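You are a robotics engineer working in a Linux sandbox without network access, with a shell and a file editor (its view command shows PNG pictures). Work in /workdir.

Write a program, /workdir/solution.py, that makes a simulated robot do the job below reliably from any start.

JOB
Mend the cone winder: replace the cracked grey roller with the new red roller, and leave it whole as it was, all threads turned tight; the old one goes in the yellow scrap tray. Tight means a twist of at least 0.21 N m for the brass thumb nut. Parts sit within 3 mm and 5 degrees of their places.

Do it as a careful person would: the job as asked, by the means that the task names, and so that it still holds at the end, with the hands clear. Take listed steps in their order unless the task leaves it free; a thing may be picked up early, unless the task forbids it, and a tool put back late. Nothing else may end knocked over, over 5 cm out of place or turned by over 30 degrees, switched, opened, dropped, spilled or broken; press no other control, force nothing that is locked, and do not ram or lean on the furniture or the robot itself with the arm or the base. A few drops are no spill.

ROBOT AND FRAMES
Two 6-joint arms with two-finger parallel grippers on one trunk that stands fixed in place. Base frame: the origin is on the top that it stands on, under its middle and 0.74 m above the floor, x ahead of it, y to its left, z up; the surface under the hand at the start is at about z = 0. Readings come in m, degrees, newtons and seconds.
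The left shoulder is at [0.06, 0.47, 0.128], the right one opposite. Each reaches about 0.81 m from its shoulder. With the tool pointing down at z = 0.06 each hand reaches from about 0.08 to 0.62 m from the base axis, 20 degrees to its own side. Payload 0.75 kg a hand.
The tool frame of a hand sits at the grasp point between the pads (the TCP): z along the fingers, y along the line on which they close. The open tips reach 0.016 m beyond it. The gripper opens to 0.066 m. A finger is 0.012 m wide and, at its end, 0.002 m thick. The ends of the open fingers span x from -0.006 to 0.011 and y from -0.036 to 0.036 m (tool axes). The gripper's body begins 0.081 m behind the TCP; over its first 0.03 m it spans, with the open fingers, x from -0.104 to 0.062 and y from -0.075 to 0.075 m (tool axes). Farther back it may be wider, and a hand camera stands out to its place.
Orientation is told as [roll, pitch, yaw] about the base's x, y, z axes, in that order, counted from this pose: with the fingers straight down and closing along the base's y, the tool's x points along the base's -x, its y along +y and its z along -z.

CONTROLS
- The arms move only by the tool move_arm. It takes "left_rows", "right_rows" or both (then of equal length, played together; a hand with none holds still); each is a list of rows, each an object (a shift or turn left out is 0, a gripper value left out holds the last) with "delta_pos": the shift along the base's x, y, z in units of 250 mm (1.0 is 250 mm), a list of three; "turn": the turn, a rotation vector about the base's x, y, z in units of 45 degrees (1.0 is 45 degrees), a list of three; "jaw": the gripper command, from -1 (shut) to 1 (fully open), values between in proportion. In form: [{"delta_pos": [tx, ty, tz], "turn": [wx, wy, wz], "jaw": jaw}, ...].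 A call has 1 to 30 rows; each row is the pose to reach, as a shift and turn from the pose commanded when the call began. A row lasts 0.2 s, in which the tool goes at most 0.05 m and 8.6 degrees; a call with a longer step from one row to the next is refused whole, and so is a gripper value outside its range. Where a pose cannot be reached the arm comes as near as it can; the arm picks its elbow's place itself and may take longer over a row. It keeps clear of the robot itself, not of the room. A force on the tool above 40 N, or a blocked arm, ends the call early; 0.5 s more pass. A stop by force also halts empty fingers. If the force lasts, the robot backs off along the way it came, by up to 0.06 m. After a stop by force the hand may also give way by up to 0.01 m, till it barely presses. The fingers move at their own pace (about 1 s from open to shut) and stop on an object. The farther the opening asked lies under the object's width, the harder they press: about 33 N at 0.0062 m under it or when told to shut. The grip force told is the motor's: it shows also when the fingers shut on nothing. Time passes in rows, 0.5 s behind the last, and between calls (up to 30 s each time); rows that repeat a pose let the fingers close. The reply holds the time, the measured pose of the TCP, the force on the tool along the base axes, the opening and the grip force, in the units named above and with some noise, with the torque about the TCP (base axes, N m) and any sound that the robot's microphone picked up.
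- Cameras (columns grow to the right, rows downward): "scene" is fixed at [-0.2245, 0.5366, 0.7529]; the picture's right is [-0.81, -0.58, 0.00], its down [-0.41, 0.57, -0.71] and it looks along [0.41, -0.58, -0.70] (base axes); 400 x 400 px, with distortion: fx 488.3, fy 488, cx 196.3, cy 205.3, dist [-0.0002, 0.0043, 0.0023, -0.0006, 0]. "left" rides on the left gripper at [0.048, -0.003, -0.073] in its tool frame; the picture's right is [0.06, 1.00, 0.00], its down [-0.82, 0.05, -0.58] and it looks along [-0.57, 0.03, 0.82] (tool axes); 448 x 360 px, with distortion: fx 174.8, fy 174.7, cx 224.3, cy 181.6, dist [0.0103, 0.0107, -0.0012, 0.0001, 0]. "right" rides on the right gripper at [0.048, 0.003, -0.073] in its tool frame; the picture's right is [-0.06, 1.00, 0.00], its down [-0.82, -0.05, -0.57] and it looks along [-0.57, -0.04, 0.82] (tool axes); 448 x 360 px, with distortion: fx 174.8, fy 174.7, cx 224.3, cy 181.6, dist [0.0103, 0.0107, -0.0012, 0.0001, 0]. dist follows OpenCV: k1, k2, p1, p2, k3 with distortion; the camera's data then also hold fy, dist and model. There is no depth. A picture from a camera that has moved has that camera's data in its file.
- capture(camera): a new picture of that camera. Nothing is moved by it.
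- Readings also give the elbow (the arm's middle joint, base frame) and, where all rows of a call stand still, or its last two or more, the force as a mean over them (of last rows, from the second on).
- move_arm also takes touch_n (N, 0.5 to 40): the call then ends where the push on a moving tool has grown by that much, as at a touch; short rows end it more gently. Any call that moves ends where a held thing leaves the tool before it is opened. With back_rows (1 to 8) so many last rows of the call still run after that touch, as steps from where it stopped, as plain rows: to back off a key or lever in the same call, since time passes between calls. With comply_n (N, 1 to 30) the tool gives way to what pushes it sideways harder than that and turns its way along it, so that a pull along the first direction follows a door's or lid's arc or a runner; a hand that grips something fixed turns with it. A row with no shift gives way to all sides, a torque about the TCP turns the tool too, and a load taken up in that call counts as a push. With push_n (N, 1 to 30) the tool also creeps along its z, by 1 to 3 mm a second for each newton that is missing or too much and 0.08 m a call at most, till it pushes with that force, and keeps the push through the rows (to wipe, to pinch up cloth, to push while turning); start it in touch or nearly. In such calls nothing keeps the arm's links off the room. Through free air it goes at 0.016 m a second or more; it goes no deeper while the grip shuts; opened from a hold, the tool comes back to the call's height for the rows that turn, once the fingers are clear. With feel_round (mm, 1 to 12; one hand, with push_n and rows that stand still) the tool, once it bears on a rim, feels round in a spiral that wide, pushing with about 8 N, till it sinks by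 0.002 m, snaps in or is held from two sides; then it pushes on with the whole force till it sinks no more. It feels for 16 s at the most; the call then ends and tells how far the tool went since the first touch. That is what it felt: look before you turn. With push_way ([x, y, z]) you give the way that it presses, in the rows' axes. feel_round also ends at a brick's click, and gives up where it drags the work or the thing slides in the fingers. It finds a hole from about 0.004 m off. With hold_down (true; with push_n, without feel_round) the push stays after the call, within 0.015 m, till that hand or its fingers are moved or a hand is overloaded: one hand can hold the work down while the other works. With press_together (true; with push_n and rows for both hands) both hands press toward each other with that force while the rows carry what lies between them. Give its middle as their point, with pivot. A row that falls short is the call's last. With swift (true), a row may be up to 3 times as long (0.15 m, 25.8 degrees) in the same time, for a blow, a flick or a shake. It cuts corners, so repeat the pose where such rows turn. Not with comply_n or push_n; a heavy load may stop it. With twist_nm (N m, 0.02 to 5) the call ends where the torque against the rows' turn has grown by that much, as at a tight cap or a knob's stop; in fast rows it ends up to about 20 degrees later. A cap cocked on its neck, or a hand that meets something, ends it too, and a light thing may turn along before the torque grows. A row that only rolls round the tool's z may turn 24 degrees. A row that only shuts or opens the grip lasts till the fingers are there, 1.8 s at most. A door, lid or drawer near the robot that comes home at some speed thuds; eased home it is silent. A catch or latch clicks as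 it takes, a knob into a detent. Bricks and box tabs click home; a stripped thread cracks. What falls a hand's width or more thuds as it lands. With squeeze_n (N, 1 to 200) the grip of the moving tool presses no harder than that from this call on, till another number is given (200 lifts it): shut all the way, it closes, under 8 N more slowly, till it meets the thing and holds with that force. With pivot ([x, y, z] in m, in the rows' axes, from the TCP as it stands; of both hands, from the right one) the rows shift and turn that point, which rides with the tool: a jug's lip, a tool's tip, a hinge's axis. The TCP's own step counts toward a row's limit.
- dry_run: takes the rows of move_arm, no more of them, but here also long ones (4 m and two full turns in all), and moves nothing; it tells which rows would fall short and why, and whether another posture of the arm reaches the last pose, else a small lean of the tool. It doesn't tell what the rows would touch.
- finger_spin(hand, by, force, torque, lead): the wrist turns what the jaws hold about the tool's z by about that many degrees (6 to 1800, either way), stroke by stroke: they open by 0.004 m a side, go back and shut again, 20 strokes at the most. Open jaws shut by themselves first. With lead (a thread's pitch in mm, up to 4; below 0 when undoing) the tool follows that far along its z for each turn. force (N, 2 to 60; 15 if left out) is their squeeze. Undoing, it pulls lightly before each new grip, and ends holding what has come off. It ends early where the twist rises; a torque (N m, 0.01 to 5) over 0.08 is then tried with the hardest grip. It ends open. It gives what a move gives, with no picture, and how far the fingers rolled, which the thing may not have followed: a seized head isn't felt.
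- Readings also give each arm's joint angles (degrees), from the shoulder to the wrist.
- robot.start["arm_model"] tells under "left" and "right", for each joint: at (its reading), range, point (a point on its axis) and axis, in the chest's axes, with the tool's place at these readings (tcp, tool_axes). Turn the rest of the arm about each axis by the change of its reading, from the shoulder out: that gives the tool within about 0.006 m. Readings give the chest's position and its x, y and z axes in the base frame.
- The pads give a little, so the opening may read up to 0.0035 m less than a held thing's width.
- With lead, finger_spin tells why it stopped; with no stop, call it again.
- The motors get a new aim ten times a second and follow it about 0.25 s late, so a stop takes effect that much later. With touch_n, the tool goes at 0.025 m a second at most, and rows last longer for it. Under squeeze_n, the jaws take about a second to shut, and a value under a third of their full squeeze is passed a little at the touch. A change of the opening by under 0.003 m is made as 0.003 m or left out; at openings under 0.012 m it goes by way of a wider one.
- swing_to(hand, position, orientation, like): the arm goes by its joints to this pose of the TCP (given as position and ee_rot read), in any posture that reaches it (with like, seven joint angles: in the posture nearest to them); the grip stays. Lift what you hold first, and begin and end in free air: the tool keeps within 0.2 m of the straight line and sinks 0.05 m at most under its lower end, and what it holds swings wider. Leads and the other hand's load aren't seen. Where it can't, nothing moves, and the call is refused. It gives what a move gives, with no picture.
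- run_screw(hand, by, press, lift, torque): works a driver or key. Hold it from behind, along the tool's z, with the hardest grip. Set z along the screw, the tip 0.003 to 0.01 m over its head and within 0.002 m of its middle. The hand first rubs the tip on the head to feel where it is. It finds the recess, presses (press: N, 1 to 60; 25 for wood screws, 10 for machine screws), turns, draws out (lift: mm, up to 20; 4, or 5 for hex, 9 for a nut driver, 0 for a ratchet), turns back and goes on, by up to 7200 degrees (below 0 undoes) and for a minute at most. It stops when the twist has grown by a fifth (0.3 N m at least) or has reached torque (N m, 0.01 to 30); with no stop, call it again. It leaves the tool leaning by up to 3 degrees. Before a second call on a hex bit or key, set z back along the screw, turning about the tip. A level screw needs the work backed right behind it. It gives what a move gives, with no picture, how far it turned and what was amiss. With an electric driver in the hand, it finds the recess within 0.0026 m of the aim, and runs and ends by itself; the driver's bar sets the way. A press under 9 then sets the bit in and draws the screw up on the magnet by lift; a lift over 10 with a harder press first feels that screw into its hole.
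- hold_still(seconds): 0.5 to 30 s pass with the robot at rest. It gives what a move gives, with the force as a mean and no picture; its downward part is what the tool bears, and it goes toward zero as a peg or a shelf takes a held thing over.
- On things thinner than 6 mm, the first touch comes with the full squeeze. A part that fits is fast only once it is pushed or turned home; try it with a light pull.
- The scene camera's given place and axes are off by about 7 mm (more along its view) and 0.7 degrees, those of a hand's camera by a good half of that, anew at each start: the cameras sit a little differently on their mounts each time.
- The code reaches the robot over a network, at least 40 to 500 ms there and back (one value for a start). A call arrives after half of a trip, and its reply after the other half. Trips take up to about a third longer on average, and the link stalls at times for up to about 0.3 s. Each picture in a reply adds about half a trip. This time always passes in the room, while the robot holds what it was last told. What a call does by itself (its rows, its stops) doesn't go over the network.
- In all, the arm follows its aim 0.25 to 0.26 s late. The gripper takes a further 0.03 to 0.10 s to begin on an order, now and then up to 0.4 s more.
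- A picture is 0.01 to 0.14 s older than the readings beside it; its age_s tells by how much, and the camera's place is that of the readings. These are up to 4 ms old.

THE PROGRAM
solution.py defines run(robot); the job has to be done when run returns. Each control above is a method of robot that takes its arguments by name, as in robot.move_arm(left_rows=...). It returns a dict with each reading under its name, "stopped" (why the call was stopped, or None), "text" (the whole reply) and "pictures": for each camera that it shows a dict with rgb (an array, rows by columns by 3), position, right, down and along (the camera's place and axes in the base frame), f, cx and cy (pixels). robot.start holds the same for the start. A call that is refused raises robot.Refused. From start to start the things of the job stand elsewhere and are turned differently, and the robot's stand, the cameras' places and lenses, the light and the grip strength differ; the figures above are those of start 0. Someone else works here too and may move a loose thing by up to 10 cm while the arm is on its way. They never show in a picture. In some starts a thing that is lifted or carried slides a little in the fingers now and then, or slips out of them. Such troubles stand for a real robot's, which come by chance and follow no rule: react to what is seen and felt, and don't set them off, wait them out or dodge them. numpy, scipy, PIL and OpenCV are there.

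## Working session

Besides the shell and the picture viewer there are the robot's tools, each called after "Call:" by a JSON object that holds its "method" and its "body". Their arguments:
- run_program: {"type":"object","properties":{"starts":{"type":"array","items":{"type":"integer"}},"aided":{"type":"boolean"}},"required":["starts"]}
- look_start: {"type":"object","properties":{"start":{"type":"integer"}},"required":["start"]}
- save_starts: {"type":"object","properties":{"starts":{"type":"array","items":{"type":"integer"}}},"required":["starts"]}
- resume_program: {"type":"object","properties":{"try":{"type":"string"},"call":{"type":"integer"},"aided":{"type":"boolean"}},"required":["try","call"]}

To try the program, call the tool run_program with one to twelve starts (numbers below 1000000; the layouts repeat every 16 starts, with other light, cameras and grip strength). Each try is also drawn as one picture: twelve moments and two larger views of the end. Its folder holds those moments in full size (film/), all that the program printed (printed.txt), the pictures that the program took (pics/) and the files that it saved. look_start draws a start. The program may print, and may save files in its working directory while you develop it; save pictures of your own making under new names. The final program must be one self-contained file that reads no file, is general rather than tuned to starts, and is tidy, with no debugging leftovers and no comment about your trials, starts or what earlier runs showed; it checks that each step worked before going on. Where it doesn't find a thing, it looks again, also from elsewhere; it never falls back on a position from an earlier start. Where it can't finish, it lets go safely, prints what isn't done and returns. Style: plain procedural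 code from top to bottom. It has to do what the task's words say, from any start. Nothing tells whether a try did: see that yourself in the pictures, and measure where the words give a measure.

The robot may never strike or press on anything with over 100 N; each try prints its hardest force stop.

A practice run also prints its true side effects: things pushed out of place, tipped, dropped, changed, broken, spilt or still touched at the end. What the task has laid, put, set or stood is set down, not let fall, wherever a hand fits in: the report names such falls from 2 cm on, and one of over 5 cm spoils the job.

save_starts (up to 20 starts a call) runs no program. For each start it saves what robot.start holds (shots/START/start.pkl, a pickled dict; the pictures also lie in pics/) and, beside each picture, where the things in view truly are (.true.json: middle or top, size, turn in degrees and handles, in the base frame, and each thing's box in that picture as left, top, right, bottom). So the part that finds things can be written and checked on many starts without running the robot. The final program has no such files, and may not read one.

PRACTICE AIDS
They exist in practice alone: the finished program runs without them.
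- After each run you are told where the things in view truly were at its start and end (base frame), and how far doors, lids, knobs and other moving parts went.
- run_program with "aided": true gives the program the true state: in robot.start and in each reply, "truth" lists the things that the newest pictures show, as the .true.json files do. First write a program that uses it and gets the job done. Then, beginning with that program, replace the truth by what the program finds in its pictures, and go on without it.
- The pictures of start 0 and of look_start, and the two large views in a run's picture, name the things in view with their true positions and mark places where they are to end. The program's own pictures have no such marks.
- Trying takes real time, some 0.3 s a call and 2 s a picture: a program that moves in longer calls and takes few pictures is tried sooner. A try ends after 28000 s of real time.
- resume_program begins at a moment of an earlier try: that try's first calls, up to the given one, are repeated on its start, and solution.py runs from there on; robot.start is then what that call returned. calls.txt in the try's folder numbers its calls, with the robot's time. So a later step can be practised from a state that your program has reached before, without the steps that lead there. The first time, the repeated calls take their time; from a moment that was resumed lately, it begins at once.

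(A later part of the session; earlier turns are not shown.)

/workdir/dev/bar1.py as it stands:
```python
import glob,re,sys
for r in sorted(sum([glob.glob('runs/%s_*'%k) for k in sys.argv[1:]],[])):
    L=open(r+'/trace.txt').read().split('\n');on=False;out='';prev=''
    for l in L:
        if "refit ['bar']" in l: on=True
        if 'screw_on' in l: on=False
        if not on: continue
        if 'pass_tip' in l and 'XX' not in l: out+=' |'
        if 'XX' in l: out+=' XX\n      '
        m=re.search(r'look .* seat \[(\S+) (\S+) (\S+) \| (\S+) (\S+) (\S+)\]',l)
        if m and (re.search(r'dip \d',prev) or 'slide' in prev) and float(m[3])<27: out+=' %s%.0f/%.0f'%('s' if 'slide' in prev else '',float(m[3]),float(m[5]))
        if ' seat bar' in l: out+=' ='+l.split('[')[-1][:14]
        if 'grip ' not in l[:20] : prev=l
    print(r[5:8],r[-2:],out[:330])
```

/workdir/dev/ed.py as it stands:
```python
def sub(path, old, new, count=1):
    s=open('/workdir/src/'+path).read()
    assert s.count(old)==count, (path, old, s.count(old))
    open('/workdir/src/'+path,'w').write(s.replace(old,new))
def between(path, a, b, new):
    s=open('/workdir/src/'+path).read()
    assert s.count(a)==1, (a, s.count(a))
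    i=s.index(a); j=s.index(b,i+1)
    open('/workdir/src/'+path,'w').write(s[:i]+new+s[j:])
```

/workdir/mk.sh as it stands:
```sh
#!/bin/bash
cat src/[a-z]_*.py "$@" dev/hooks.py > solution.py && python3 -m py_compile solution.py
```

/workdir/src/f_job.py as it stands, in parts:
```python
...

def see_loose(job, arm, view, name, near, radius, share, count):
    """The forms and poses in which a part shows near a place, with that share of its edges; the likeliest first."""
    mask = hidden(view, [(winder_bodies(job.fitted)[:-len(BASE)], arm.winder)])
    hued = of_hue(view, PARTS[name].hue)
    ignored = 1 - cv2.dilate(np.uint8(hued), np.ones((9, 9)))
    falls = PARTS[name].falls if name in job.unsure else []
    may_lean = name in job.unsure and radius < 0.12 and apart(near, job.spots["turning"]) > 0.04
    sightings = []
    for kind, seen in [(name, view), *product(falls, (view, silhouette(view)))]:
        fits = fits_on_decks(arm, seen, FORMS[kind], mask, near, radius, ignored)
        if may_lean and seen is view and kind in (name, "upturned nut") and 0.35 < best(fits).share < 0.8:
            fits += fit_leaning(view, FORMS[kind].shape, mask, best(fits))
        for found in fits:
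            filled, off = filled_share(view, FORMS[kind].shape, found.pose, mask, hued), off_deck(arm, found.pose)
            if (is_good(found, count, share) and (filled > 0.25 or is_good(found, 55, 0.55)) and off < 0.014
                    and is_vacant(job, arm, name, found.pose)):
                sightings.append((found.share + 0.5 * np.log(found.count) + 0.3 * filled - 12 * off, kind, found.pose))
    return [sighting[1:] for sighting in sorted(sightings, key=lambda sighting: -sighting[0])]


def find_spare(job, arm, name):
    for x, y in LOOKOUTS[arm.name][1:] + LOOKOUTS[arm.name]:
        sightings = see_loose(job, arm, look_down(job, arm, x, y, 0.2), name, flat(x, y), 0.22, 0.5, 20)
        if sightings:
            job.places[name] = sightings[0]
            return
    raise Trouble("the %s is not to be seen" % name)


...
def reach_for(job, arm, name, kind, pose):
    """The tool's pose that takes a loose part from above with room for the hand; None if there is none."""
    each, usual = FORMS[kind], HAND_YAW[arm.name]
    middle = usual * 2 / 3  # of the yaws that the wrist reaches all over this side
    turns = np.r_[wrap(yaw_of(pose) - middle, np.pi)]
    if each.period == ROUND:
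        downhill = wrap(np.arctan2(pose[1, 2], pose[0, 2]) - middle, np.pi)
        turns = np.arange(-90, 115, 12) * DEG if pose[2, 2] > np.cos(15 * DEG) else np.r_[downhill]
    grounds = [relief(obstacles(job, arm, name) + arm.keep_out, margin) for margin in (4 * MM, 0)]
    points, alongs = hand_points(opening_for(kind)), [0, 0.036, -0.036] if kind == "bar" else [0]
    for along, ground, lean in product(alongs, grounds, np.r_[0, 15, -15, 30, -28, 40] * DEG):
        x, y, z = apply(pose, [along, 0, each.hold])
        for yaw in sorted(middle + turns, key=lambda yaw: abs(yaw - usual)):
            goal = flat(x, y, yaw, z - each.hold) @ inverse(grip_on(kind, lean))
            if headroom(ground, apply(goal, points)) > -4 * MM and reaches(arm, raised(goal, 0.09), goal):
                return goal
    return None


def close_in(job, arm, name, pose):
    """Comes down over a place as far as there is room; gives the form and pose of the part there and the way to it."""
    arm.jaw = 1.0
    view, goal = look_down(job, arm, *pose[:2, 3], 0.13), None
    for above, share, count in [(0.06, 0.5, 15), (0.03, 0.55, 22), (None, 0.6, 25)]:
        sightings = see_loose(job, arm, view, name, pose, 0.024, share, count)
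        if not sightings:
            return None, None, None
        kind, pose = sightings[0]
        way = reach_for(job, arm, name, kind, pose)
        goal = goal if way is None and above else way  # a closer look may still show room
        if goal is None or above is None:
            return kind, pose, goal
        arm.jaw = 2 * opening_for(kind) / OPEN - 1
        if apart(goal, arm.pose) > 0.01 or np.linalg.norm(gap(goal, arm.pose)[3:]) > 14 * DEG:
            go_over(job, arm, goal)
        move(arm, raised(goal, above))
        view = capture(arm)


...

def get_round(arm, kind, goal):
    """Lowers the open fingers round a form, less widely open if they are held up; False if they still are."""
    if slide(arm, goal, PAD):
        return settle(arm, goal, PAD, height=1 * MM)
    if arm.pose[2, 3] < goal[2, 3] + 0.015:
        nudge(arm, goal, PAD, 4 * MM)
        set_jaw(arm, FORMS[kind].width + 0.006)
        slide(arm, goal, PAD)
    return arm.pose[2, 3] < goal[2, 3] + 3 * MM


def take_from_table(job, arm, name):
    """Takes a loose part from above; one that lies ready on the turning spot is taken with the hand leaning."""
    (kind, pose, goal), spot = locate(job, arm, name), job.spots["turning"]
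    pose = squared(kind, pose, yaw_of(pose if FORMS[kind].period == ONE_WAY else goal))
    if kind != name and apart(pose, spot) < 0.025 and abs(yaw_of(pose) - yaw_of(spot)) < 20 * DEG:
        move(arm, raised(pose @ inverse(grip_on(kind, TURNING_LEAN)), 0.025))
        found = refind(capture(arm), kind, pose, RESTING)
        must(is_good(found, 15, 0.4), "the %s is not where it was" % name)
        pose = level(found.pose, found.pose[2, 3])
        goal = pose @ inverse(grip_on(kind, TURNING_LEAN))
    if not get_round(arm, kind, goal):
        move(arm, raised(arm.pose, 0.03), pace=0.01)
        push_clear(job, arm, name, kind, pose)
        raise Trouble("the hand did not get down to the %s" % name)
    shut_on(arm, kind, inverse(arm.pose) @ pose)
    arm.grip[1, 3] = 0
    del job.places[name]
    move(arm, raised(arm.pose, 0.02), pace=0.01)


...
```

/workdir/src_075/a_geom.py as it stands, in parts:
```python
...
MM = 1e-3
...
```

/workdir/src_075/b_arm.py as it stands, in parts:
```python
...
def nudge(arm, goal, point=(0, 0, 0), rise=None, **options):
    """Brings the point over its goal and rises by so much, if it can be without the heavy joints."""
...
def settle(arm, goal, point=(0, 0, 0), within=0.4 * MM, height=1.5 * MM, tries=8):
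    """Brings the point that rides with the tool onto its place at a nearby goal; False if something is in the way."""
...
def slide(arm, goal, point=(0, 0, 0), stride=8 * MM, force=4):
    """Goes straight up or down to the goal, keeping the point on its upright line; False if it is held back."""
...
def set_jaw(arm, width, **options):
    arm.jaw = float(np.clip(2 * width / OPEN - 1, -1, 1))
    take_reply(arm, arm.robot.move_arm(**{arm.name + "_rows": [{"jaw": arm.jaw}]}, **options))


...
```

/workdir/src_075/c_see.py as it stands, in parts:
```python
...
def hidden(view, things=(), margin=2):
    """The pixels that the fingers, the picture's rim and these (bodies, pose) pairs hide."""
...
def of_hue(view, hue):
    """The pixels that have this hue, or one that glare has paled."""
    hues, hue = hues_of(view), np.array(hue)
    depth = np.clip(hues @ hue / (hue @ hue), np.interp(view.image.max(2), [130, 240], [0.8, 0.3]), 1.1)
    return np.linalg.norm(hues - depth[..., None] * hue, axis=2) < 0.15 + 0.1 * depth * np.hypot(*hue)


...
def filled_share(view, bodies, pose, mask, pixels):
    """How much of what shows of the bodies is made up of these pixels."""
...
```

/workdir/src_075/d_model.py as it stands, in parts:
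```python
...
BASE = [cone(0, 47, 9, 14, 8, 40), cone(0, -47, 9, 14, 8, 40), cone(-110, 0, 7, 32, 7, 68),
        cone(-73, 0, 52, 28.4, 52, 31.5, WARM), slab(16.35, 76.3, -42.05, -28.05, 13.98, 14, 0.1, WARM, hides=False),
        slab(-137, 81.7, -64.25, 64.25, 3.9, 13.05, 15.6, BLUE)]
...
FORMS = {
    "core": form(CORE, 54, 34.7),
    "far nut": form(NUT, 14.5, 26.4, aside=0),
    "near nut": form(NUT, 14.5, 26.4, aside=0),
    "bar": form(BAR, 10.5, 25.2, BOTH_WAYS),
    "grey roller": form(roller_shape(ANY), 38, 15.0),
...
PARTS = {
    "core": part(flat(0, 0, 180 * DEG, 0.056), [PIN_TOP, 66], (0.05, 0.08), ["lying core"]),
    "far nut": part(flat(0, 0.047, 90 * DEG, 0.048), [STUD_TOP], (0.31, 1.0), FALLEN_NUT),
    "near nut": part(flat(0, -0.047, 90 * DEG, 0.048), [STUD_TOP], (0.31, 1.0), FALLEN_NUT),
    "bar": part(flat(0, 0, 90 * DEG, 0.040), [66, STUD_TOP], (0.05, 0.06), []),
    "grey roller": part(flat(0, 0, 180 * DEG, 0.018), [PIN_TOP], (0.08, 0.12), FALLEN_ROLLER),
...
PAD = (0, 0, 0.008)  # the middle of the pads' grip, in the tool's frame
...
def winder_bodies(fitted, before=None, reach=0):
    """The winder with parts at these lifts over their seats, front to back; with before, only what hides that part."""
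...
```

View /workdir/pics/m.png

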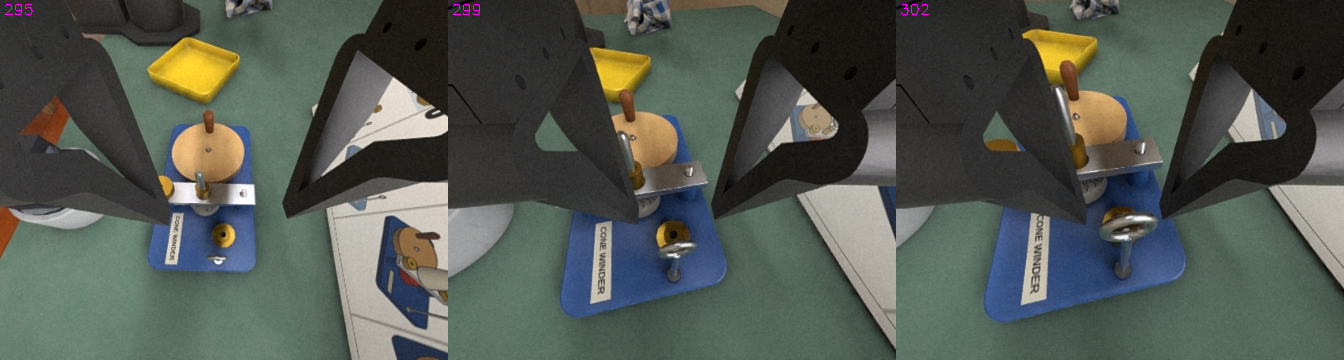

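```bash
cd /workdir; python3 - <<'E'
exec(open('dev/ed.py').read())
between('f_job.py','def get_round(','def take_from_table(','''def get_round(arm, kind, goal):
    """Lowers the open fingers round a form, less widely open if they are held up; False if they still are."""
    if slide(arm, goal, PAD):
        return settle(arm, goal, PAD, height=1 * MM)
    if 4 * MM < arm.pose[2, 3] - goal[2, 3] < 0.015:
        nudge(arm, goal, PAD, 4 * MM)
        set_jaw(arm, FORMS[kind].width + 0.006)
        slide(arm, goal, PAD)
    return arm.pose[2, 3] - goal[2, 3] < 5 * MM


''')
sub('f_job.py','for margin in (4 * MM, 0)]','for margin in (4 * MM, 2 * MM, 0)]')
sub('f_job.py','''        if not sightings:
            return None, None, None
        kind, pose = sightings[0]
''','''        if sightings:
            kind, pose = sightings[0]
        elif goal is None or not is_screened(job, arm, view, kind, pose):
            return None, None, None
''')
sub('f_job.py','''def close_in(job, arm, name, pose):''','''def is_screened(job, arm, view, kind, pose):
    """Whether the winder's posts and parts or the fingers hide much of a form at this pose."""
    mask = screen(job, arm, view)
    return filled_share(view, FORMS[kind].shape, pose, 0 * mask, mask > 0) > 0.5


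def close_in(job, arm, name, pose):''')
sub('f_job.py','''    mask = hidden(view, [(winder_bodies(job.fitted)[:-len(BASE)], arm.winder)])
    hued = of_hue(view, PARTS[name].hue)
''','''    mask, hued = screen(job, arm, view), of_hue(view, PARTS[name].hue)
''')
sub('f_job.py','''def see_loose(job''','''def screen(job, arm, view):
    """The pixels that the fingers and what stands on the winder's base hide."""
    return hidden(view, [(winder_bodies(job.fitted)[:-len(BASE)], arm.winder)])


def see_loose(job''')
E
dev/t/res.sh 070_start68 11 park right "far nut"
```

```text
resume at call 235 recover
```

Call:
{"method": "resume_program", "body": {"try": "070_start68", "call": 235}}

```text
start 68: the program ran to its end; ended at 680 s after 137 calls; force stops 0; side effects: none; picture: runs/077_start68/film.png
truly, at the start (base frame, m): blue winder base middle [0.18, 0.004, 0.052], turned -93.0 degrees; crank wheel middle [0.182, 0.049, 0.043], turned -93.0 degrees; new red roller middle [0.122, -0.272, 0.03], turned -127.0 degrees; bridge bar middle [0.178, -0.024, 0.044], turned -93.0 degrees; cream winding core middle [0.178, -0.024, 0.099], turned -93.0 degrees; brass thumb nut middle [0.131, -0.021, 0.055], turned -93.0 degrees; brass thumb nut middle [0.225, -0.026, 0.055], turned -93.0 degrees; cracked grey roller middle [0.178, -0.024, 0.042], turned -93.0 degrees; scrap top [0.156, 0.265, 0.004], turned -122.0 degrees; cone winder leaflet middle [0.438, -0.068, 0.133], turned -99.0 degrees; yellow scrap tray middle [0.156, 0.265, 0.013], turned -122.0 degrees; spares board middle [0.122, -0.272, 0.003], turned -127.0 degrees
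truly, at the end (base frame, m): blue winder base middle [0.179, 0.003, 0.052], turned -94.0 degrees; crank wheel middle [0.182, 0.048, 0.043], turned -94.0 degrees; new red roller middle [0.122, -0.272, 0.03], turned -127.0 degrees; bridge bar middle [0.177, -0.025, 0.044], turned -94.0 degrees; cream winding core middle [0.399, -0.553, 0.043], turned -89.0 degrees; brass thumb nut middle [0.13, -0.021, 0.055], turned -94.0 degrees; brass thumb nut middle [0.3, -0.479, 0.008], turned 113.0 degrees; cracked grey roller middle [0.177, -0.025, 0.042], turned -94.0 degrees; scrap top [0.156, 0.265, 0.004], turned -122.0 degrees; yellow scrap tray middle [0.156, 0.265, 0.013], turned -122.0 degrees; spares board middle [0.122, -0.272, 0.003], turned -127.0 degrees; blue towel middle [0.29, 0.566, 0.026], its own corners [[0.234, 0.48, 0.009], [0.267, 0.535, 0.001], [0.325, 0.65, 0.001], [0.23, 0.53, 0.014]], 16% lying open; cone winder leaflet middle [0.438, -0.068, 0.133], turned -99.0 degrees
OK far nut 372
cpu 13.8 calls 372 pics 24
```

```bash
cd /workdir; ./mk.sh
```

```text
(no output)
```

Call:
{"method": "run_program", "body": {"starts": [77,78,79,80,81,82,83,84,85,86,87,88]}}

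```text
start 77: the program ran to its end; ended at 2108 s after 1128 calls; force stops 0; side effects: none; picture: runs/078_start77/film.png
truly, at the start (base frame, m): blue winder base middle [0.184, -0.122, 0.052], turned -89.0 degrees; crank wheel middle [0.183, -0.077, 0.043], turned -89.0 degrees; new red roller middle [0.161, -0.335, 0.03], turned -55.0 degrees; bridge bar middle [0.184, -0.149, 0.044], turned -89.0 degrees; cream winding core middle [0.184, -0.149, 0.099], turned -89.0 degrees; brass thumb nut middle [0.137, -0.15, 0.055], turned -89.0 degrees; brass thumb nut middle [0.231, -0.148, 0.055], turned -89.0 degrees; cracked grey roller middle [0.184, -0.149, 0.042], turned -89.0 degrees; scrap top [0.104, 0.218, 0.004], turned -130.0 degrees; blue towel middle [0.29, 0.466, 0.026], its own corners [[0.234, 0.38, 0.009], [0.267, 0.435, 0.001], [0.325, 0.55, 0.001], [0.23, 0.43, 0.014]], 16% lying open; spares board middle [0.161, -0.335, 0.003], turned -55.0 degrees; cone winder leaflet middle [0.417, -0.056, 0.133], turned -94.0 degrees
truly, at the end (base frame, m): blue winder base middle [0.182, -0.124, 0.052], turned -88.0 degrees; crank wheel middle [0.181, -0.079, 0.043], turned -89.0 degrees; new red roller middle [0.183, -0.152, 0.042], turned -55.0 degrees; bridge bar middle [0.183, -0.152, 0.044], turned -88.0 degrees; cream winding core middle [0.183, -0.152, 0.099], turned -88.0 degrees; brass thumb nut middle [0.136, -0.153, 0.055], turned 77.0 degrees; brass thumb nut middle [0.23, -0.15, 0.055], turned 79.0 degrees; cracked grey roller middle [0.102, 0.217, 0.028], turned 6.0 degrees; scrap top [0.104, 0.217, 0.004], turned -130.0 degrees; blue towel middle [0.29, 0.466, 0.026], its own corners [[0.234, 0.38, 0.009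], [0.267, 0.435, 0.001], [0.325, 0.55, 0.001], [0.23, 0.43, 0.014]], 16% lying open; spares board middle [0.161, -0.335, 0.003], turned -55.0 degrees; yellow scrap tray middle [0.104, 0.217, 0.013], turned -130.0 degrees; cone winder leaflet middle [0.417, -0.056, 0.133], turned -94.0 degrees
The far nut is tight: the wrist read 0.56 N m.
The near nut is tight: the wrist read 0.43 N m.
The winder is mended.
cpu 25.3 calls 1128 pics 140

start 78: the program ran to its end; ended at 2100 s after 1123 calls; force stops 0; side effects: cw scrap was pushed out of place; picture: runs/078_start78/film.png
truly, at the start (base frame, m): blue winder base middle [0.181, -0.075, 0.052], turned -99.0 degrees; crank wheel middle [0.189, -0.03, 0.043], turned -99.0 degrees; new red roller middle [0.181, -0.326, 0.03], turned -70.0 degrees; bridge bar middle [0.177, -0.102, 0.044], turned -99.0 degrees; cream winding core middle [0.177, -0.102, 0.099], turned -99.0 degrees; brass thumb nut middle [0.131, -0.094, 0.055], turned -99.0 degrees; brass thumb nut middle [0.224, -0.109, 0.055], turned -99.0 degrees; cracked grey roller middle [0.177, -0.102, 0.042], turned -99.0 degrees; scrap top [0.106, 0.243, 0.004], turned -111.0 degrees; cone winder leaflet middle [0.422, 0.007, 0.133], turned -80.0 degrees; spares board middle [0.181, -0.326, 0.003], turned -70.0 degrees; yellow scrap tray middle [0.106, 0.243, 0.013], turned -111.0 degrees
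truly, at the end (base frame, m): blue winder base middle [0.18, -0.079, 0.052], turned -100.0 degrees; crank wheel middle [0.188, -0.035, 0.043], turned -100.0 degrees; new red roller middle [0.176, -0.106, 0.042], turned -77.0 degrees; bridge bar middle [0.176, -0.106, 0.044], turned -100.0 degrees; cream winding core middle [0.175, -0.106, 0.099], turned -100.0 degrees; brass thumb nut middle [0.129, -0.098, 0.055], turned 106.0 degrees; brass thumb nut middle [0.222, -0.114, 0.055], turned 126.0 degrees; cracked grey roller middle [0.122, 0.299, 0.028], turned 82.0 degrees; scrap top [0.124, 0.298, 0.004], turned -90.0 degrees; spares board middle [0.181, -0.326, 0.003], turned -70.0 degrees; yellow scrap tray middle [0.124, 0.298, 0.013], turned -90.0 degrees; blue towel middle [0.29, 0.516, 0.026], its own corners [[0.234, 0.43, 0.009], [0.267, 0.485, 0.001], [0.325, 0.6, 0.001], [0.23, 0.48, 0.014]], 16% lying open; cone winder leaflet middle [0.422, 0.007, 0.133], turned -80.0 degrees
 511  !! move_arm t=997.1 stopped=stopped in row 26 (left hand): the held thing left the tool; the commanded pose is now the measured one stopped in r
 511  XX go_over: the grey roller slipped
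Trouble: the grey roller slipped.
The far nut is tight: the wrist read 0.39 N m.
 878   !! move_arm t=1651.1 stopped=stopped in row 7 (right hand): the held thing left the tool; the commanded pose is now the measured one stopped in
 878   XX take_from_table: the near nut slipped
Trouble: the near nut slipped.
The near nut is tight: the wrist read 0.52 N m.
The winder is mended.
cpu 34.9 calls 1123 pics 146

start 79: the program ran to its end; ended at 1973 s after 1047 calls; force stops 0; side effects: none; picture: runs/078_start79/film.png
truly, at the start (base frame, m): blue winder base middle [0.185, -0.104, 0.052], turned -96.0 degrees; crank wheel middle [0.19, -0.059, 0.043], turned -96.0 degrees; new red roller middle [0.219, -0.371, 0.03], turned -101.0 degrees; bridge bar middle [0.182, -0.131, 0.044], turned -96.0 degrees; cream winding core middle [0.182, -0.131, 0.099], turned -96.0 degrees; brass thumb nut middle [0.135, -0.126, 0.055], turned -96.0 degrees; brass thumb nut middle [0.228, -0.136, 0.055], turned -96.0 degrees; cracked grey roller middle [0.182, -0.131, 0.042], turned -96.0 degrees; scrap top [0.218, 0.229, 0.004], turned -74.0 degrees; blue towel middle [0.29, 0.466, 0.026], its own corners [[0.234, 0.38, 0.009], [0.267, 0.435, 0.001], [0.325, 0.55, 0.001], [0.23, 0.43, 0.014]], 16% lying open; spares board middle [0.219, -0.371, 0.003], turned -101.0 degrees; cone winder leaflet middle [0.417, -0.104, 0.133], turned -92.0 degrees; yellow scrap tray middle [0.218, 0.229, 0.013], turned -74.0 degrees
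truly, at the end (base frame, m): blue winder base middle [0.184, -0.105, 0.052], turned -97.0 degrees; crank wheel middle [0.19, -0.06, 0.043], turned -97.0 degrees; new red roller middle [0.181, -0.132, 0.042], turned -109.0 degrees; bridge bar middle [0.181, -0.132, 0.044], turned -96.0 degrees; cream winding core middle [0.181, -0.132, 0.099], turned -97.0 degrees; brass thumb nut middle [0.134, -0.127, 0.055], turned 110.0 degrees; brass thumb nut middle [0.228, -0.137, 0.055], turned 112.0 degrees; cracked grey roller middle [0.216, 0.23, 0.028], turned 11.0 degrees; scrap top [0.218, 0.228, 0.004], turned -74.0 degrees; spares board middle [0.219, -0.372, 0.003], turned -101.0 degrees; blue towel middle [0.29, 0.466, 0.026], its own corners [[0.234, 0.38, 0.009], [0.267, 0.435, 0.001], [0.325, 0.55, 0.001], [0.23, 0.43, 0.014]], 16% lying open; yellow scrap tray middle [0.218, 0.228, 0.013], turned -74.0 degrees; cone winder leaflet middle [0.417, -0.104, 0.133], turned -92.0 degrees
The far nut is tight: the wrist read 0.40 N m.
The near nut is tight: the wrist read 0.53 N m.
The winder is mended.
cpu 25.1 calls 1047 pics 133

start 80: the program ran to its end; ended at 2491 s after 1129 calls; force stops 0; side effects: none; picture: runs/078_start80/film.png
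truly, at the start (base frame, m): blue winder base middle [0.163, 0.037, 0.052], turned -79.0 degrees; crank wheel middle [0.155, 0.082, 0.043], turned -79.0 degrees; new red roller middle [0.213, -0.262, 0.03], turned -116.0 degrees; bridge bar middle [0.169, 0.01, 0.044], turned -79.0 degrees; cream winding core middle [0.169, 0.01, 0.099], turned -79.0 degrees; brass thumb nut middle [0.122, 0.002, 0.055], turned -79.0 degrees; brass thumb nut middle [0.215, 0.019, 0.055], turned -79.0 degrees; cracked grey roller middle [0.169, 0.01, 0.042], turned -79.0 degrees; scrap top [0.159, 0.291, 0.004], turned -92.0 degrees; cone winder leaflet middle [0.43, -0.08, 0.133], turned -85.0 degrees; spares board middle [0.213, -0.262, 0.003], turned -116.0 degrees; yellow scrap tray middle [0.159, 0.291, 0.013], turned -92.0 degrees
truly, at the end (base frame, m): blue winder base middle [0.163, 0.033, 0.052], turned -81.0 degrees; crank wheel middle [0.155, 0.077, 0.043], turned -81.0 degrees; new red roller middle [0.167, 0.005, 0.042], turned -105.0 degrees; bridge bar middle [0.167, 0.006, 0.044], turned -80.0 degrees; cream winding core middle [0.167, 0.005, 0.099], turned -81.0 degrees; brass thumb nut middle [0.121, -0.002, 0.055], turned 142.0 degrees; brass thumb nut middle [0.213, 0.013, 0.055], turned 144.0 degrees; cracked grey roller middle [0.159, 0.291, 0.028], turned 29.0 degrees; scrap top [0.159, 0.291, 0.004], turned -92.0 degrees; yellow scrap tray middle [0.159, 0.291, 0.013], turned -92.0 degrees; spares board middle [0.214, -0.262, 0.003], turned -116.0 degrees; cone winder leaflet middle [0.43, -0.08, 0.133], turned -85.0 degrees
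The far nut is tight: the wrist read 0.41 N m.
The near nut is tight: the wrist read 0.45 N m.
The winder is mended.
cpu 25.9 calls 1129 pics 139

start 81: the program ran to its end; ended at 2065 s after 1105 calls; force stops 0; side effects: none; picture: runs/078_start81/film.png
truly, at the start (base frame, m): blue winder base middle [0.139, -0.036, 0.052], turned -95.0 degrees; crank wheel middle [0.143, 0.009, 0.043], turned -95.0 degrees; new red roller middle [0.174, -0.286, 0.03], turned -99.0 degrees; bridge bar middle [0.136, -0.064, 0.044], turned -95.0 degrees; cream winding core middle [0.136, -0.064, 0.099], turned -95.0 degrees; brass thumb nut middle [0.089, -0.06, 0.055], turned -95.0 degrees; brass thumb nut middle [0.183, -0.068, 0.055], turned -95.0 degrees; cracked grey roller middle [0.136, -0.064, 0.042], turned -95.0 degrees; cone winder leaflet middle [0.43, -0.048, 0.133], turned -100.0 degrees; spares board middle [0.174, -0.286, 0.003], turned -99.0 degrees; yellow scrap tray middle [0.175, 0.286, 0.013], turned -82.0 degrees
truly, at the end (base frame, m): blue winder base middle [0.138, -0.041, 0.052], turned -96.0 degrees; crank wheel middle [0.143, 0.004, 0.043], turned -96.0 degrees; new red roller middle [0.135, -0.068, 0.042], turned -105.0 degrees; bridge bar middle [0.135, -0.068, 0.044], turned -96.0 degrees; cream winding core middle [0.135, -0.069, 0.099], turned -91.0 degrees; brass thumb nut middle [0.088, -0.063, 0.055], turned 110.0 degrees; brass thumb nut middle [0.182, -0.073, 0.055], turned 127.0 degrees; cracked grey roller middle [0.173, 0.287, 0.028], turned 20.0 degrees; scrap top [0.175, 0.286, 0.004], turned -82.0 degrees; yellow scrap tray middle [0.175, 0.286, 0.013], turned -82.0 degrees; spares board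 middle [0.174, -0.287, 0.003], turned -99.0 degrees; blue towel middle [0.29, 0.516, 0.026], its own corners [[0.234, 0.43, 0.009], [0.267, 0.485, 0.001], [0.325, 0.6, 0.001], [0.23, 0.48, 0.014]], 16% lying open; cone winder leaflet middle [0.43, -0.048, 0.133], turned -100.0 degrees
The far nut is tight: the wrist read 0.42 N m.
The near nut is tight: the wrist read 0.39 N m.
The winder is mended.
cpu 25.3 calls 1105 pics 135

start 82: the program ran to its end; ended at 2173 s after 1064 calls; force stops 0; side effects: none; picture: runs/078_start82/film.png
truly, at the start (base frame, m): blue winder base middle [0.175, -0.07, 0.052], turned -71.0 degrees; crank wheel middle [0.161, -0.028, 0.043], turned -71.0 degrees; new red roller middle [0.112, -0.291, 0.03], turned -78.0 degrees; bridge bar middle [0.184, -0.096, 0.044], turned -71.0 degrees; cream winding core middle [0.184, -0.096, 0.099], turned -71.0 degrees; brass thumb nut middle [0.139, -0.111, 0.055], turned -71.0 degrees; brass thumb nut middle [0.228, -0.081, 0.055], turned -71.0 degrees; cracked grey roller middle [0.184, -0.096, 0.042], turned -71.0 degrees; scrap top [0.104, 0.259, 0.004], turned -129.0 degrees; blue towel middle [0.29, 0.516, 0.026], its own corners [[0.234, 0.43, 0.009], [0.267, 0.485, 0.001], [0.325, 0.6, 0.001], [0.23, 0.48, 0.014]], 16% lying open; cone winder leaflet middle [0.434, -0.06, 0.133], turned -84.0 degrees; spares board middle [0.112, -0.291, 0.003], turned -78.0 degrees
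truly, at the end (base frame, m): blue winder base middle [0.173, -0.075, 0.052], turned -73.0 degrees; crank wheel middle [0.16, -0.032, 0.043], turned -73.0 degrees; new red roller middle [0.181, -0.101, 0.042], turned -60.0 degrees; bridge bar middle [0.181, -0.1, 0.044], turned -73.0 degrees; cream winding core middle [0.181, -0.101, 0.099], turned -73.0 degrees; brass thumb nut middle [0.136, -0.115, 0.055], turned 150.0 degrees; brass thumb nut middle [0.226, -0.087, 0.055], turned 152.0 degrees; cracked grey roller middle [0.102, 0.26, 0.028], turned 25.0 degrees; scrap top [0.104, 0.259, 0.004], turned -129.0 degrees; blue towel middle [0.29, 0.516, 0.026], its own corners [[0.234, 0.43, 0.009], [0.267, 0.485, 0.001], [0.325, 0.6, 0.001], [0.23, 0.48, 0.014]], 16% lying open; spares board middle [0.112, -0.291, 0.003], turned -78.0 degrees; yellow scrap tray middle [0.104, 0.259, 0.013], turned -129.0 degrees; cone winder leaflet middle [0.434, -0.06, 0.133], turned -84.0 degrees
The far nut is tight: the wrist read 0.40 N m.
The near nut is tight: the wrist read 0.39 N m.
The winder is mended.
cpu 24.6 calls 1064 pics 134

start 83: the program ran to its end; ended at 2027 s after 1073 calls; force stops 0; side effects: none; picture: runs/078_start83/film.png
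truly, at the start (base frame, m): blue winder base middle [0.145, -0.065, 0.052], turned -83.0 degrees; crank wheel middle [0.139, -0.02, 0.043], turned -83.0 degrees; new red roller middle [0.142, -0.283, 0.03], turned -106.0 degrees; bridge bar middle [0.148, -0.092, 0.044], turned -83.0 degrees; cream winding core middle [0.148, -0.092, 0.099], turned -83.0 degrees; brass thumb nut middle [0.102, -0.098, 0.055], turned -83.0 degrees; brass thumb nut middle [0.195, -0.086, 0.055], turned -83.0 degrees; cracked grey roller middle [0.148, -0.092, 0.042], turned -83.0 degrees; scrap top [0.11, 0.284, 0.004], turned -77.0 degrees; blue towel middle [0.29, 0.516, 0.026], its own corners [[0.234, 0.43, 0.009], [0.267, 0.485, 0.001], [0.325, 0.6, 0.001], [0.23, 0.48, 0.014]], 16% lying open; spares board middle [0.142, -0.283, 0.003], turned -106.0 degrees; yellow scrap tray middle [0.11, 0.284, 0.013], turned -77.0 degrees; cone winder leaflet middle [0.427, 0.015, 0.133], turned -81.0 degrees
truly, at the end (base frame, m): blue winder base middle [0.145, -0.066, 0.052], turned -83.0 degrees; crank wheel middle [0.139, -0.021, 0.043], turned -83.0 degrees; new red roller middle [0.148, -0.093, 0.042], turned -99.0 degrees; bridge bar middle [0.149, -0.092, 0.044], turned -83.0 degrees; cream winding core middle [0.148, -0.093, 0.099], turned -82.0 degrees; brass thumb nut middle [0.102, -0.099, 0.055], turned 141.0 degrees; brass thumb nut middle [0.195, -0.087, 0.055], turned 106.0 degrees; cracked grey roller middle [0.109, 0.286, 0.028], turned 12.0 degrees; scrap top [0.11, 0.284, 0.004], turned -77.0 degrees; blue towel middle [0.29, 0.516, 0.026], its own corners [[0.234, 0.43, 0.009], [0.267, 0.485, 0.001], [0.325, 0.6, 0.001], [0.23, 0.48, 0.014]], 16% lying open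; spares board middle [0.142, -0.283, 0.003], turned -106.0 degrees; yellow scrap tray middle [0.11, 0.284, 0.013], turned -77.0 degrees; cone winder leaflet middle [0.427, 0.015, 0.133], turned -81.0 degrees
The far nut is tight: the wrist read 0.47 N m.
The near nut is tight: the wrist read 0.44 N m.
The winder is mended.
cpu 25.3 calls 1073 pics 135

start 84: the program ran to its end; ended at 2575 s after 1232 calls; force stops 0; side effects: none; picture: runs/078_start84/film.png
truly, at the start (base frame, m): blue winder base middle [0.18, 0.004, 0.052], turned -93.0 degrees; crank wheel middle [0.182, 0.049, 0.043], turned -93.0 degrees; new red roller middle [0.122, -0.272, 0.03], turned -127.0 degrees; bridge bar middle [0.178, -0.024, 0.044], turned -93.0 degrees; cream winding core middle [0.178, -0.024, 0.099], turned -93.0 degrees; brass thumb nut middle [0.131, -0.021, 0.055], turned -93.0 degrees; brass thumb nut middle [0.225, -0.026, 0.055], turned -93.0 degrees; cracked grey roller middle [0.178, -0.024, 0.042], turned -93.0 degrees; scrap top [0.156, 0.265, 0.004], turned -122.0 degrees; cone winder leaflet middle [0.438, -0.067, 0.133], turned -99.0 degrees; yellow scrap tray middle [0.156, 0.265, 0.013], turned -122.0 degrees; spares board middle [0.122, -0.272, 0.003], turned -127.0 degrees
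truly, at the end (base frame, m): blue winder base middle [0.178, -0.001, 0.052], turned -93.0 degrees; crank wheel middle [0.18, 0.044, 0.043], turned -93.0 degrees; new red roller middle [0.176, -0.028, 0.042], turned -131.0 degrees; bridge bar middle [0.177, -0.028, 0.044], turned -93.0 degrees; cream winding core middle [0.177, -0.028, 0.099], turned -92.0 degrees; brass thumb nut middle [0.13, -0.026, 0.055], turned 85.0 degrees; brass thumb nut middle [0.224, -0.031, 0.055], turned 130.0 degrees; cracked grey roller middle [0.157, 0.265, 0.028], turned 8.0 degrees; scrap top [0.156, 0.265, 0.004], turned -122.0 degrees; yellow scrap tray middle [0.156, 0.265, 0.013], turned -122.0 degrees; spares board middle [0.122, -0.272, 0.003], turned -127.0 degrees; cone winder leaflet middle [0.438, -0.067, 0.133], turned -99.0 degrees
The far nut is tight: the wrist read 0.41 N m.
The near nut is tight: the wrist read 0.45 N m.
The winder is mended.
cpu 27.0 calls 1232 pics 151

start 85: the program ran to its end; ended at 2175 s after 1111 calls; force stops 0; side effects: none; picture: runs/078_start85/film.png
truly, at the start (base frame, m): blue winder base middle [0.158, 0.001, 0.052], turned -75.0 degrees; crank wheel middle [0.146, 0.045, 0.043], turned -75.0 degrees; new red roller middle [0.165, -0.223, 0.03], turned -112.0 degrees; bridge bar middle [0.165, -0.025, 0.044], turned -75.0 degrees; cream winding core middle [0.165, -0.025, 0.099], turned -75.0 degrees; brass thumb nut middle [0.119, -0.037, 0.055], turned -75.0 degrees; brass thumb nut middle [0.21, -0.013, 0.055], turned -75.0 degrees; cracked grey roller middle [0.165, -0.025, 0.042], turned -75.0 degrees; scrap top [0.123, 0.271, 0.004], turned -84.0 degrees; cone winder leaflet middle [0.416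, -0.078, 0.133], turned -78.0 degrees; spares board middle [0.165, -0.223, 0.003], turned -112.0 degrees; yellow scrap tray middle [0.123, 0.271, 0.013], turned -84.0 degrees
truly, at the end (base frame, m): blue winder base middle [0.157, -0.004, 0.052], turned -73.0 degrees; crank wheel middle [0.143, 0.039, 0.043], turned -74.0 degrees; new red roller middle [0.165, -0.031, 0.042], turned -95.0 degrees; bridge bar middle [0.165, -0.031, 0.044], turned -73.0 degrees; cream winding core middle [0.165, -0.031, 0.099], turned -72.0 degrees; brass thumb nut middle [0.12, -0.045, 0.055], turned 136.0 degrees; brass thumb nut middle [0.21, -0.017, 0.055], turned 151.0 degrees; cracked grey roller middle [0.121, 0.272, 0.028], turned 22.0 degrees; scrap top [0.123, 0.271, 0.004], turned -84.0 degrees; yellow scrap tray middle [0.123, 0.271, 0.013], turned -84.0 degrees; spares board middle [0.165, -0.223, 0.003], turned -112.0 degrees; cone winder leaflet middle [0.416, -0.078, 0.133], turned -78.0 degrees
 667   !! move_arm t=1318.5 stopped=stopped in row 11 (right hand): the held thing left the tool; the commanded pose is now the measured one stopped i
 667   XX go_over: the far nut slipped
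Trouble: the far nut slipped.
The far nut is tight: the wrist read 0.46 N m.
The near nut is tight: the wrist read 0.43 N m.
The winder is mended.
cpu 28.9 calls 1111 pics 138

start 86: the program ran to its end; ended at 2417 s after 1145 calls; force stops 0; side effects: none; picture: runs/078_start86/film.png
truly, at the start (base frame, m): blue winder base middle [0.145, -0.085, 0.052], turned -82.0 degrees; crank wheel middle [0.139, -0.04, 0.043], turned -82.0 degrees; new red roller middle [0.038, -0.288, 0.03], turned -92.0 degrees; bridge bar middle [0.149, -0.112, 0.044], turned -82.0 degrees; cream winding core middle [0.149, -0.112, 0.099], turned -82.0 degrees; brass thumb nut middle [0.102, -0.118, 0.055], turned -82.0 degrees; brass thumb nut middle [0.195, -0.106, 0.055], turned -82.0 degrees; cracked grey roller middle [0.149, -0.112, 0.042], turned -82.0 degrees; scrap top [0.039, 0.25, 0.004], turned -85.0 degrees; blue towel middle [0.24, 0.516, 0.026], its own corners [[0.184, 0.43, 0.009], [0.217, 0.485, 0.001], [0.275, 0.6, 0.001], [0.18, 0.48, 0.014]], 16% lying open; cone winder leaflet middle [0.373, -0.115, 0.133], turned -88.0 degrees; spares board middle [0.038, -0.288, 0.003], turned -92.0 degrees
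truly, at the end (base frame, m): blue winder base middle [0.145, -0.086, 0.052], turned -82.0 degrees; crank wheel middle [0.139, -0.041, 0.043], turned -82.0 degrees; new red roller middle [0.149, -0.113, 0.042], turned -84.0 degrees; bridge bar middle [0.149, -0.113, 0.044], turned -82.0 degrees; cream winding core middle [0.148, -0.113, 0.099], turned -82.0 degrees; brass thumb nut middle [0.102, -0.119, 0.055], turned 143.0 degrees; brass thumb nut middle [0.195, -0.107, 0.055], turned 126.0 degrees; cracked grey roller middle [0.037, 0.252, 0.028], turned -7.0 degrees; scrap top [0.04, 0.25, 0.004], turned -85.0 degrees; blue towel middle [0.24, 0.516, 0.026], its own corners [[0.184, 0.43, 0.009], [0.217, 0.485, 0.001], [0.275, 0.6, 0.001], [0.18, 0.48, 0.014]], 16% lying open; spares board middle [0.038, -0.288, 0.003], turned -92.0 degrees; yellow scrap tray middle [0.04, 0.25, 0.013], turned -85.0 degrees; cone winder leaflet middle [0.373, -0.115, 0.133], turned -88.0 degrees
The far nut is tight: the wrist read 0.49 N m.
The near nut is tight: the wrist read 0.42 N m.
The winder is mended.
cpu 26.0 calls 1145 pics 147

start 87: the program ran to its end; ended at 2351 s after 1180 calls; force stops 0; side effects: none; picture: runs/078_start87/film.png
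truly, at the start (base frame, m): blue winder base middle [0.169, -0.115, 0.052], turned -109.0 degrees; crank wheel middle [0.184, -0.072, 0.043], turned -109.0 degrees; new red roller middle [0.204, -0.368, 0.03], turned -69.0 degrees; bridge bar middle [0.16, -0.141, 0.044], turned -109.0 degrees; cream winding core middle [0.16, -0.141, 0.099], turned -109.0 degrees; brass thumb nut middle [0.116, -0.125, 0.055], turned -109.0 degrees; brass thumb nut middle [0.205, -0.156, 0.055], turned -109.0 degrees; cracked grey roller middle [0.16, -0.141, 0.042], turned -109.0 degrees; scrap top [0.158, 0.228, 0.004], turned -114.0 degrees; blue towel middle [0.29, 0.466, 0.026], its own corners [[0.234, 0.38, 0.009], [0.267, 0.435, 0.001], [0.325, 0.55, 0.001], [0.23, 0.43, 0.014]], 16% lying open; spares board middle [0.204, -0.368, 0.003], turned -69.0 degrees; cone winder leaflet middle [0.435, -0.156, 0.133], turned -97.0 degrees; yellow scrap tray middle [0.158, 0.228, 0.013], turned -114.0 degrees
truly, at the end (base frame, m): blue winder base middle [0.169, -0.115, 0.052], turned -109.0 degrees; crank wheel middle [0.183, -0.072, 0.043], turned -109.0 degrees; new red roller middle [0.16, -0.141, 0.042], turned -87.0 degrees; bridge bar middle [0.16, -0.141, 0.044], turned -109.0 degrees; cream winding core middle [0.16, -0.14, 0.099], turned -109.0 degrees; brass thumb nut middle [0.115, -0.126, 0.055], turned 143.0 degrees; brass thumb nut middle [0.204, -0.156, 0.055], turned 117.0 degrees; cracked grey roller middle [0.155, 0.227, 0.028], turned -5.0 degrees; scrap top [0.158, 0.228, 0.004], turned -114.0 degrees; spares board middle [0.204, -0.368, 0.003], turned -69.0 degrees; blue towel middle [0.29, 0.466, 0.026], its own corners [[0.234, 0.38, 0.009],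 [0.267, 0.435, 0.001], [0.325, 0.55, 0.001], [0.23, 0.43, 0.014]], 16% lying open; yellow scrap tray middle [0.158, 0.228, 0.013], turned -114.0 degrees; cone winder leaflet middle [0.435, -0.156, 0.133], turned -97.0 degrees
The far nut is tight: the wrist read 0.43 N m.
The near nut is tight: the wrist read 0.45 N m.
The winder is mended.
cpu 26.7 calls 1180 pics 149

start 88: the program ran to its end; ended at 2789 s after 1307 calls; force stops 0; side effects: none; picture: runs/078_start88/film.png
truly, at the start (base frame, m): blue winder base middle [0.166, 0.007, 0.052], turned -92.0 degrees; crank wheel middle [0.168, 0.052, 0.043], turned -92.0 degrees; new red roller middle [0.114, -0.26, 0.03], turned -107.0 degrees; bridge bar middle [0.165, -0.02, 0.044], turned -92.0 degrees; cream winding core middle [0.165, -0.02, 0.099], turned -92.0 degrees; brass thumb nut middle [0.118, -0.018, 0.055], turned -92.0 degrees; brass thumb nut middle [0.212, -0.022, 0.055], turned -92.0 degrees; cracked grey roller middle [0.165, -0.02, 0.042], turned -92.0 degrees; scrap top [0.195, 0.311, 0.004], turned -78.0 degrees; cone winder leaflet middle [0.418, -0.001, 0.133], turned -92.0 degrees; spares board middle [0.114, -0.26, 0.003], turned -107.0 degrees; yellow scrap tray middle [0.195, 0.311, 0.013], turned -78.0 degrees
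truly, at the end (base frame, m): blue winder base middle [0.166, 0.005, 0.052], turned -93.0 degrees; crank wheel middle [0.169, 0.049, 0.043], turned -93.0 degrees; new red roller middle [0.165, -0.023, 0.042], turned -114.0 degrees; bridge bar middle [0.165, -0.022, 0.044], turned -93.0 degrees; cream winding core middle [0.165, -0.023, 0.099], turned -82.0 degrees; brass thumb nut middle [0.118, -0.02, 0.055], turned 66.0 degrees; brass thumb nut middle [0.212, -0.026, 0.055], turned 130.0 degrees; cracked grey roller middle [0.193, 0.313, 0.028], turned 25.0 degrees; scrap top [0.196, 0.311, 0.004], turned -78.0 degrees; yellow scrap tray middle [0.196, 0.311, 0.013], turned -78.0 degrees; spares board middle [0.114, -0.26, 0.003], turned -107.0 degrees; blue towel middle [0.29, 0.566, 0.026], its own corners [[0.234, 0.48, 0.009], [0.267, 0.535, 0.001], [0.325, 0.65, 0.001], [0.23, 0.53, 0.014]], 16% lying open; cone winder leaflet middle [0.418, -0.001, 0.133], turned -92.0 degrees
 427   !! move_arm t=967.1 stopped=stopped in row 12 (right hand): the held thing left the tool; the commanded pose is now the measured one stopped in
 427   XX go_over: the near nut slipped
Trouble: the near nut slipped.
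 518   !! move_arm t=1141.0 stopped=stopped in row 6 (right hand): the held thing left the tool; the commanded pose is now the measured one stopped in
 518   XX take_from_table: the upturned nut slipped
Trouble: the upturned nut slipped.
 565   !! move_arm t=1228.0 stopped=stopped in row 7 (right hand): the held thing left the tool; the commanded pose is now the measured one stopped in
 565   XX take_from_table: the nut on its rim slipped
Trouble: the nut on its rim slipped.
The far nut is tight: the wrist read 0.48 N m.
1048   !! move_arm t=2243.8 stopped=stopped in row 7 (right hand): the held thing left the tool; the commanded pose is now the measured one stopped in
1048   XX take_from_table: the near nut slipped
Trouble: the near nut slipped.
The near nut is tight: the wrist read 0.50 N m.
The winder is mended.
cpu 40.8 calls 1307 pics 170
```

```bash
cd /workdir; awk '$1>=495 && $1<=600' runs/078_start78/trace.txt | cut -c1-190; python3 dev/bar1.py 078 | tail -14
```

```text
 495   grip True f213 0.33/16 [-13.9 0.3 4.7 | 0.0 22.0 0.1]
 495   look f214 1.00/243 W [174.0 -102.3 0.8 | -0.2 0.3 -98.0] held 0.33/16 grip [-13.9 0.3 4.7 | 0.0 22.0 0.1] seat [0.5 -0.7 0.1 | 0.4 -0.4 -160.8]
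 495   draw_off 
 507    slide True [0.0 1.1 -0.6 | 0.4 0.1 -0.1] w 14.4 F [  0   2 -10] b -0.8 Tz -0.02
 508    look f217 1.00/279 W [172.1 -103.0 0.7 | 0.2 -0.0 -98.3] held 0.97/105 grip [-15.7 0.3 1.9 | -0.1 22.2 0.1] seat [0.9 -2.8 87.8 | 0.6 0.2 -160.5]
 511  !! move_arm t=997.1 stopped=stopped in row 26 (left hand): the held thing left the tool; the commanded pose is now the measured one stopped in row 26 (left hand): the held thing left t
 511  XX go_over: the grey roller slipped
 511 recover ['grey roller']
 512 scrap ['grey roller']
 517  in tray False
 517  take_from_table ['grey roller']
 517   locate ['grey roller']
 517    close_in ['grey roller']
 519     loose  none, best ['f235 0.42/27 [116 229   2]', 'f233 0.43/26 [109 218   0]']
 522    loose grey roller [115 194   0] 0 f257 0.62/32; lying roller [114 196  -1] -97 f311 0.45/19 
 522    close_in ['grey roller']
 524     loose grey roller [115 195   0] 1 f346 0.96/78; grey roller [115 195   0] 1 f347 0.94/76 
 527     loose grey roller [115 194   0] 0 f377 0.83/80; grey roller [115 194  -1] 1 f376 0.82/79 
 530     loose grey roller [116 194   0] 0 f407 0.75/85; grey roller [116 192  -1] -1 f406 0.65/74 
 535   slide True [-0.6 -0.4 0.6 | -0.1 0.2 -0.1] w 30.8 F [ 2 -2  6] b 0.0 Tz 0.02
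 540   settle True [0.2 -0.2 0.5 | -0.3 -0.2 -0.1]
 543  grip True f486 0.94/75 [0.4 0.4 1.6 | 0.0 0.1 -0.1]
 546  carried at 30
 547  set_down ['grey roller']
 548   carried at 29
 554   slide False [-1.2 0.3 -10.4 | 0.5 0.3 0.1] w 14.4 F [-1  9 19] b 17.9 Tz -0.09
 560  in tray True
 560  retire 
 561 refit ['red roller']
 561  take_from_table ['red roller']
 561   locate ['red roller']
 561    close_in ['red roller']
 563     loose red roller [ 175 -319    4] 0 f491 0.86/66; red roller [ 175 -319    4] 0 f490 0.84/65 
 566     loose red roller [ 175 -320    5] 1 f521 0.87/86; red roller [ 175 -320    5] 1 f520 0.87/86 
 569     loose red roller [ 175 -320    6] 1 f551 0.91/106; red roller [ 175 -320    6] 1 f550 0.91/106 
 574   slide True [0.5 0.5 0.3 | -0.2 0.1 -0.1] w 30.8 F [ 1 -1  8] b 0.7 Tz -0.02
 576   settle True [0.0 0.3 0.6 | -0.1 0.2 -0.1]
 579  grip True f581 0.93/76 [0.5 -0.4 0.8 | 0.3 0.2 -0.1]
 579  put_on 
 581   carried at 113
 582   look f584 1.00/191 W [164.2 -98.3 0.6 | 0.2 -0.1 -96.7] held 0.99/80 grip [0.7 -0.6 1.0 | 0.2 -0.2 -0.1] seat [-1.0 0.4 94.3 | -0.2 -0.5 0.0]
 582   pass_tip 
 583    slide True [0.6 0.1 1.4 | 0.4 0.1 0.0] w 14.4 F [-2 -4  2] b 0.0 Tz -0.05
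 584    look f587 0.99/188 W [164.2 -98.4 0.4 | 0.1 -0.1 -96.7] held 0.96/79 grip [0.7 -0.6 0.8 | 0.2 -0.1 -0.1] seat [0.8 -0.3 85.5 | -0.2 0.5 -0.1]
 586    settle True [-0.0 0.3 0.2 | 0.5 -0.2 0.1]
 587    dip 9.8 -> [0.8 -0.6 75.2 | 0.5 1.7 0.1] w 14.4 F [-2 -5  3] b 0.6 Tz -0.02
 588    look f590 0.99/195 W [164.3 -98.4 0.6 | 0.2 -0.1 -96.7] held 0.97/76 grip [0.7 -0.5 0.9 | 0.2 -0.1 -0.1] seat [0.7 -0.6 75.2 | 0.5 1.6 0.1]
078 77  | 25/0 26/1 26/1 20/1 | 10/1 s-1/-1 =-0.4 -0.4 -0.8
078 78  | 19/-0 | 12/0 s-1/-1 =0.3 -0.1 -0.9 
078 79  | 19/-1 | 10/1 s-0/-2 =0.3 -0.6 -0.3 
078 80  | 25/1 20/0 | 10/-0 s-0/-1 =0.9 0.3 0.3 | 
078 81  | 21/0 | s21/0 13/0 s-1/-0 =-0.2 -0.4 -0.2
078 82  | 19/1 | 12/1 s8/-1 s-0/-2 =0.5 0.8 -0.7 |
078 83  | 20/0 | s24/-0 12/0 s-0/-2 =0.9 0.6 -0.1 |
078 84  | 21/0 | s21/0 11/-0 s-1/-1 =0.7 0.3 -0.9 |
078 85  | 17/1 | 11/1 s0/-0 =-0.5 -0.7 0.4 
078 86  | 25/-0 21/-0 | s21/-1 12/-1 s0/-2 =0.7 -0.2 -0.6 
078 87  | 24/3 20/-0 | 12/0 s-2/-0 =0.8 0.1 -1.3 |
078 88  | 17/1 | 11/-0 s8/-2 s-0/-2 =-0.5 0.3 0.0 |
```

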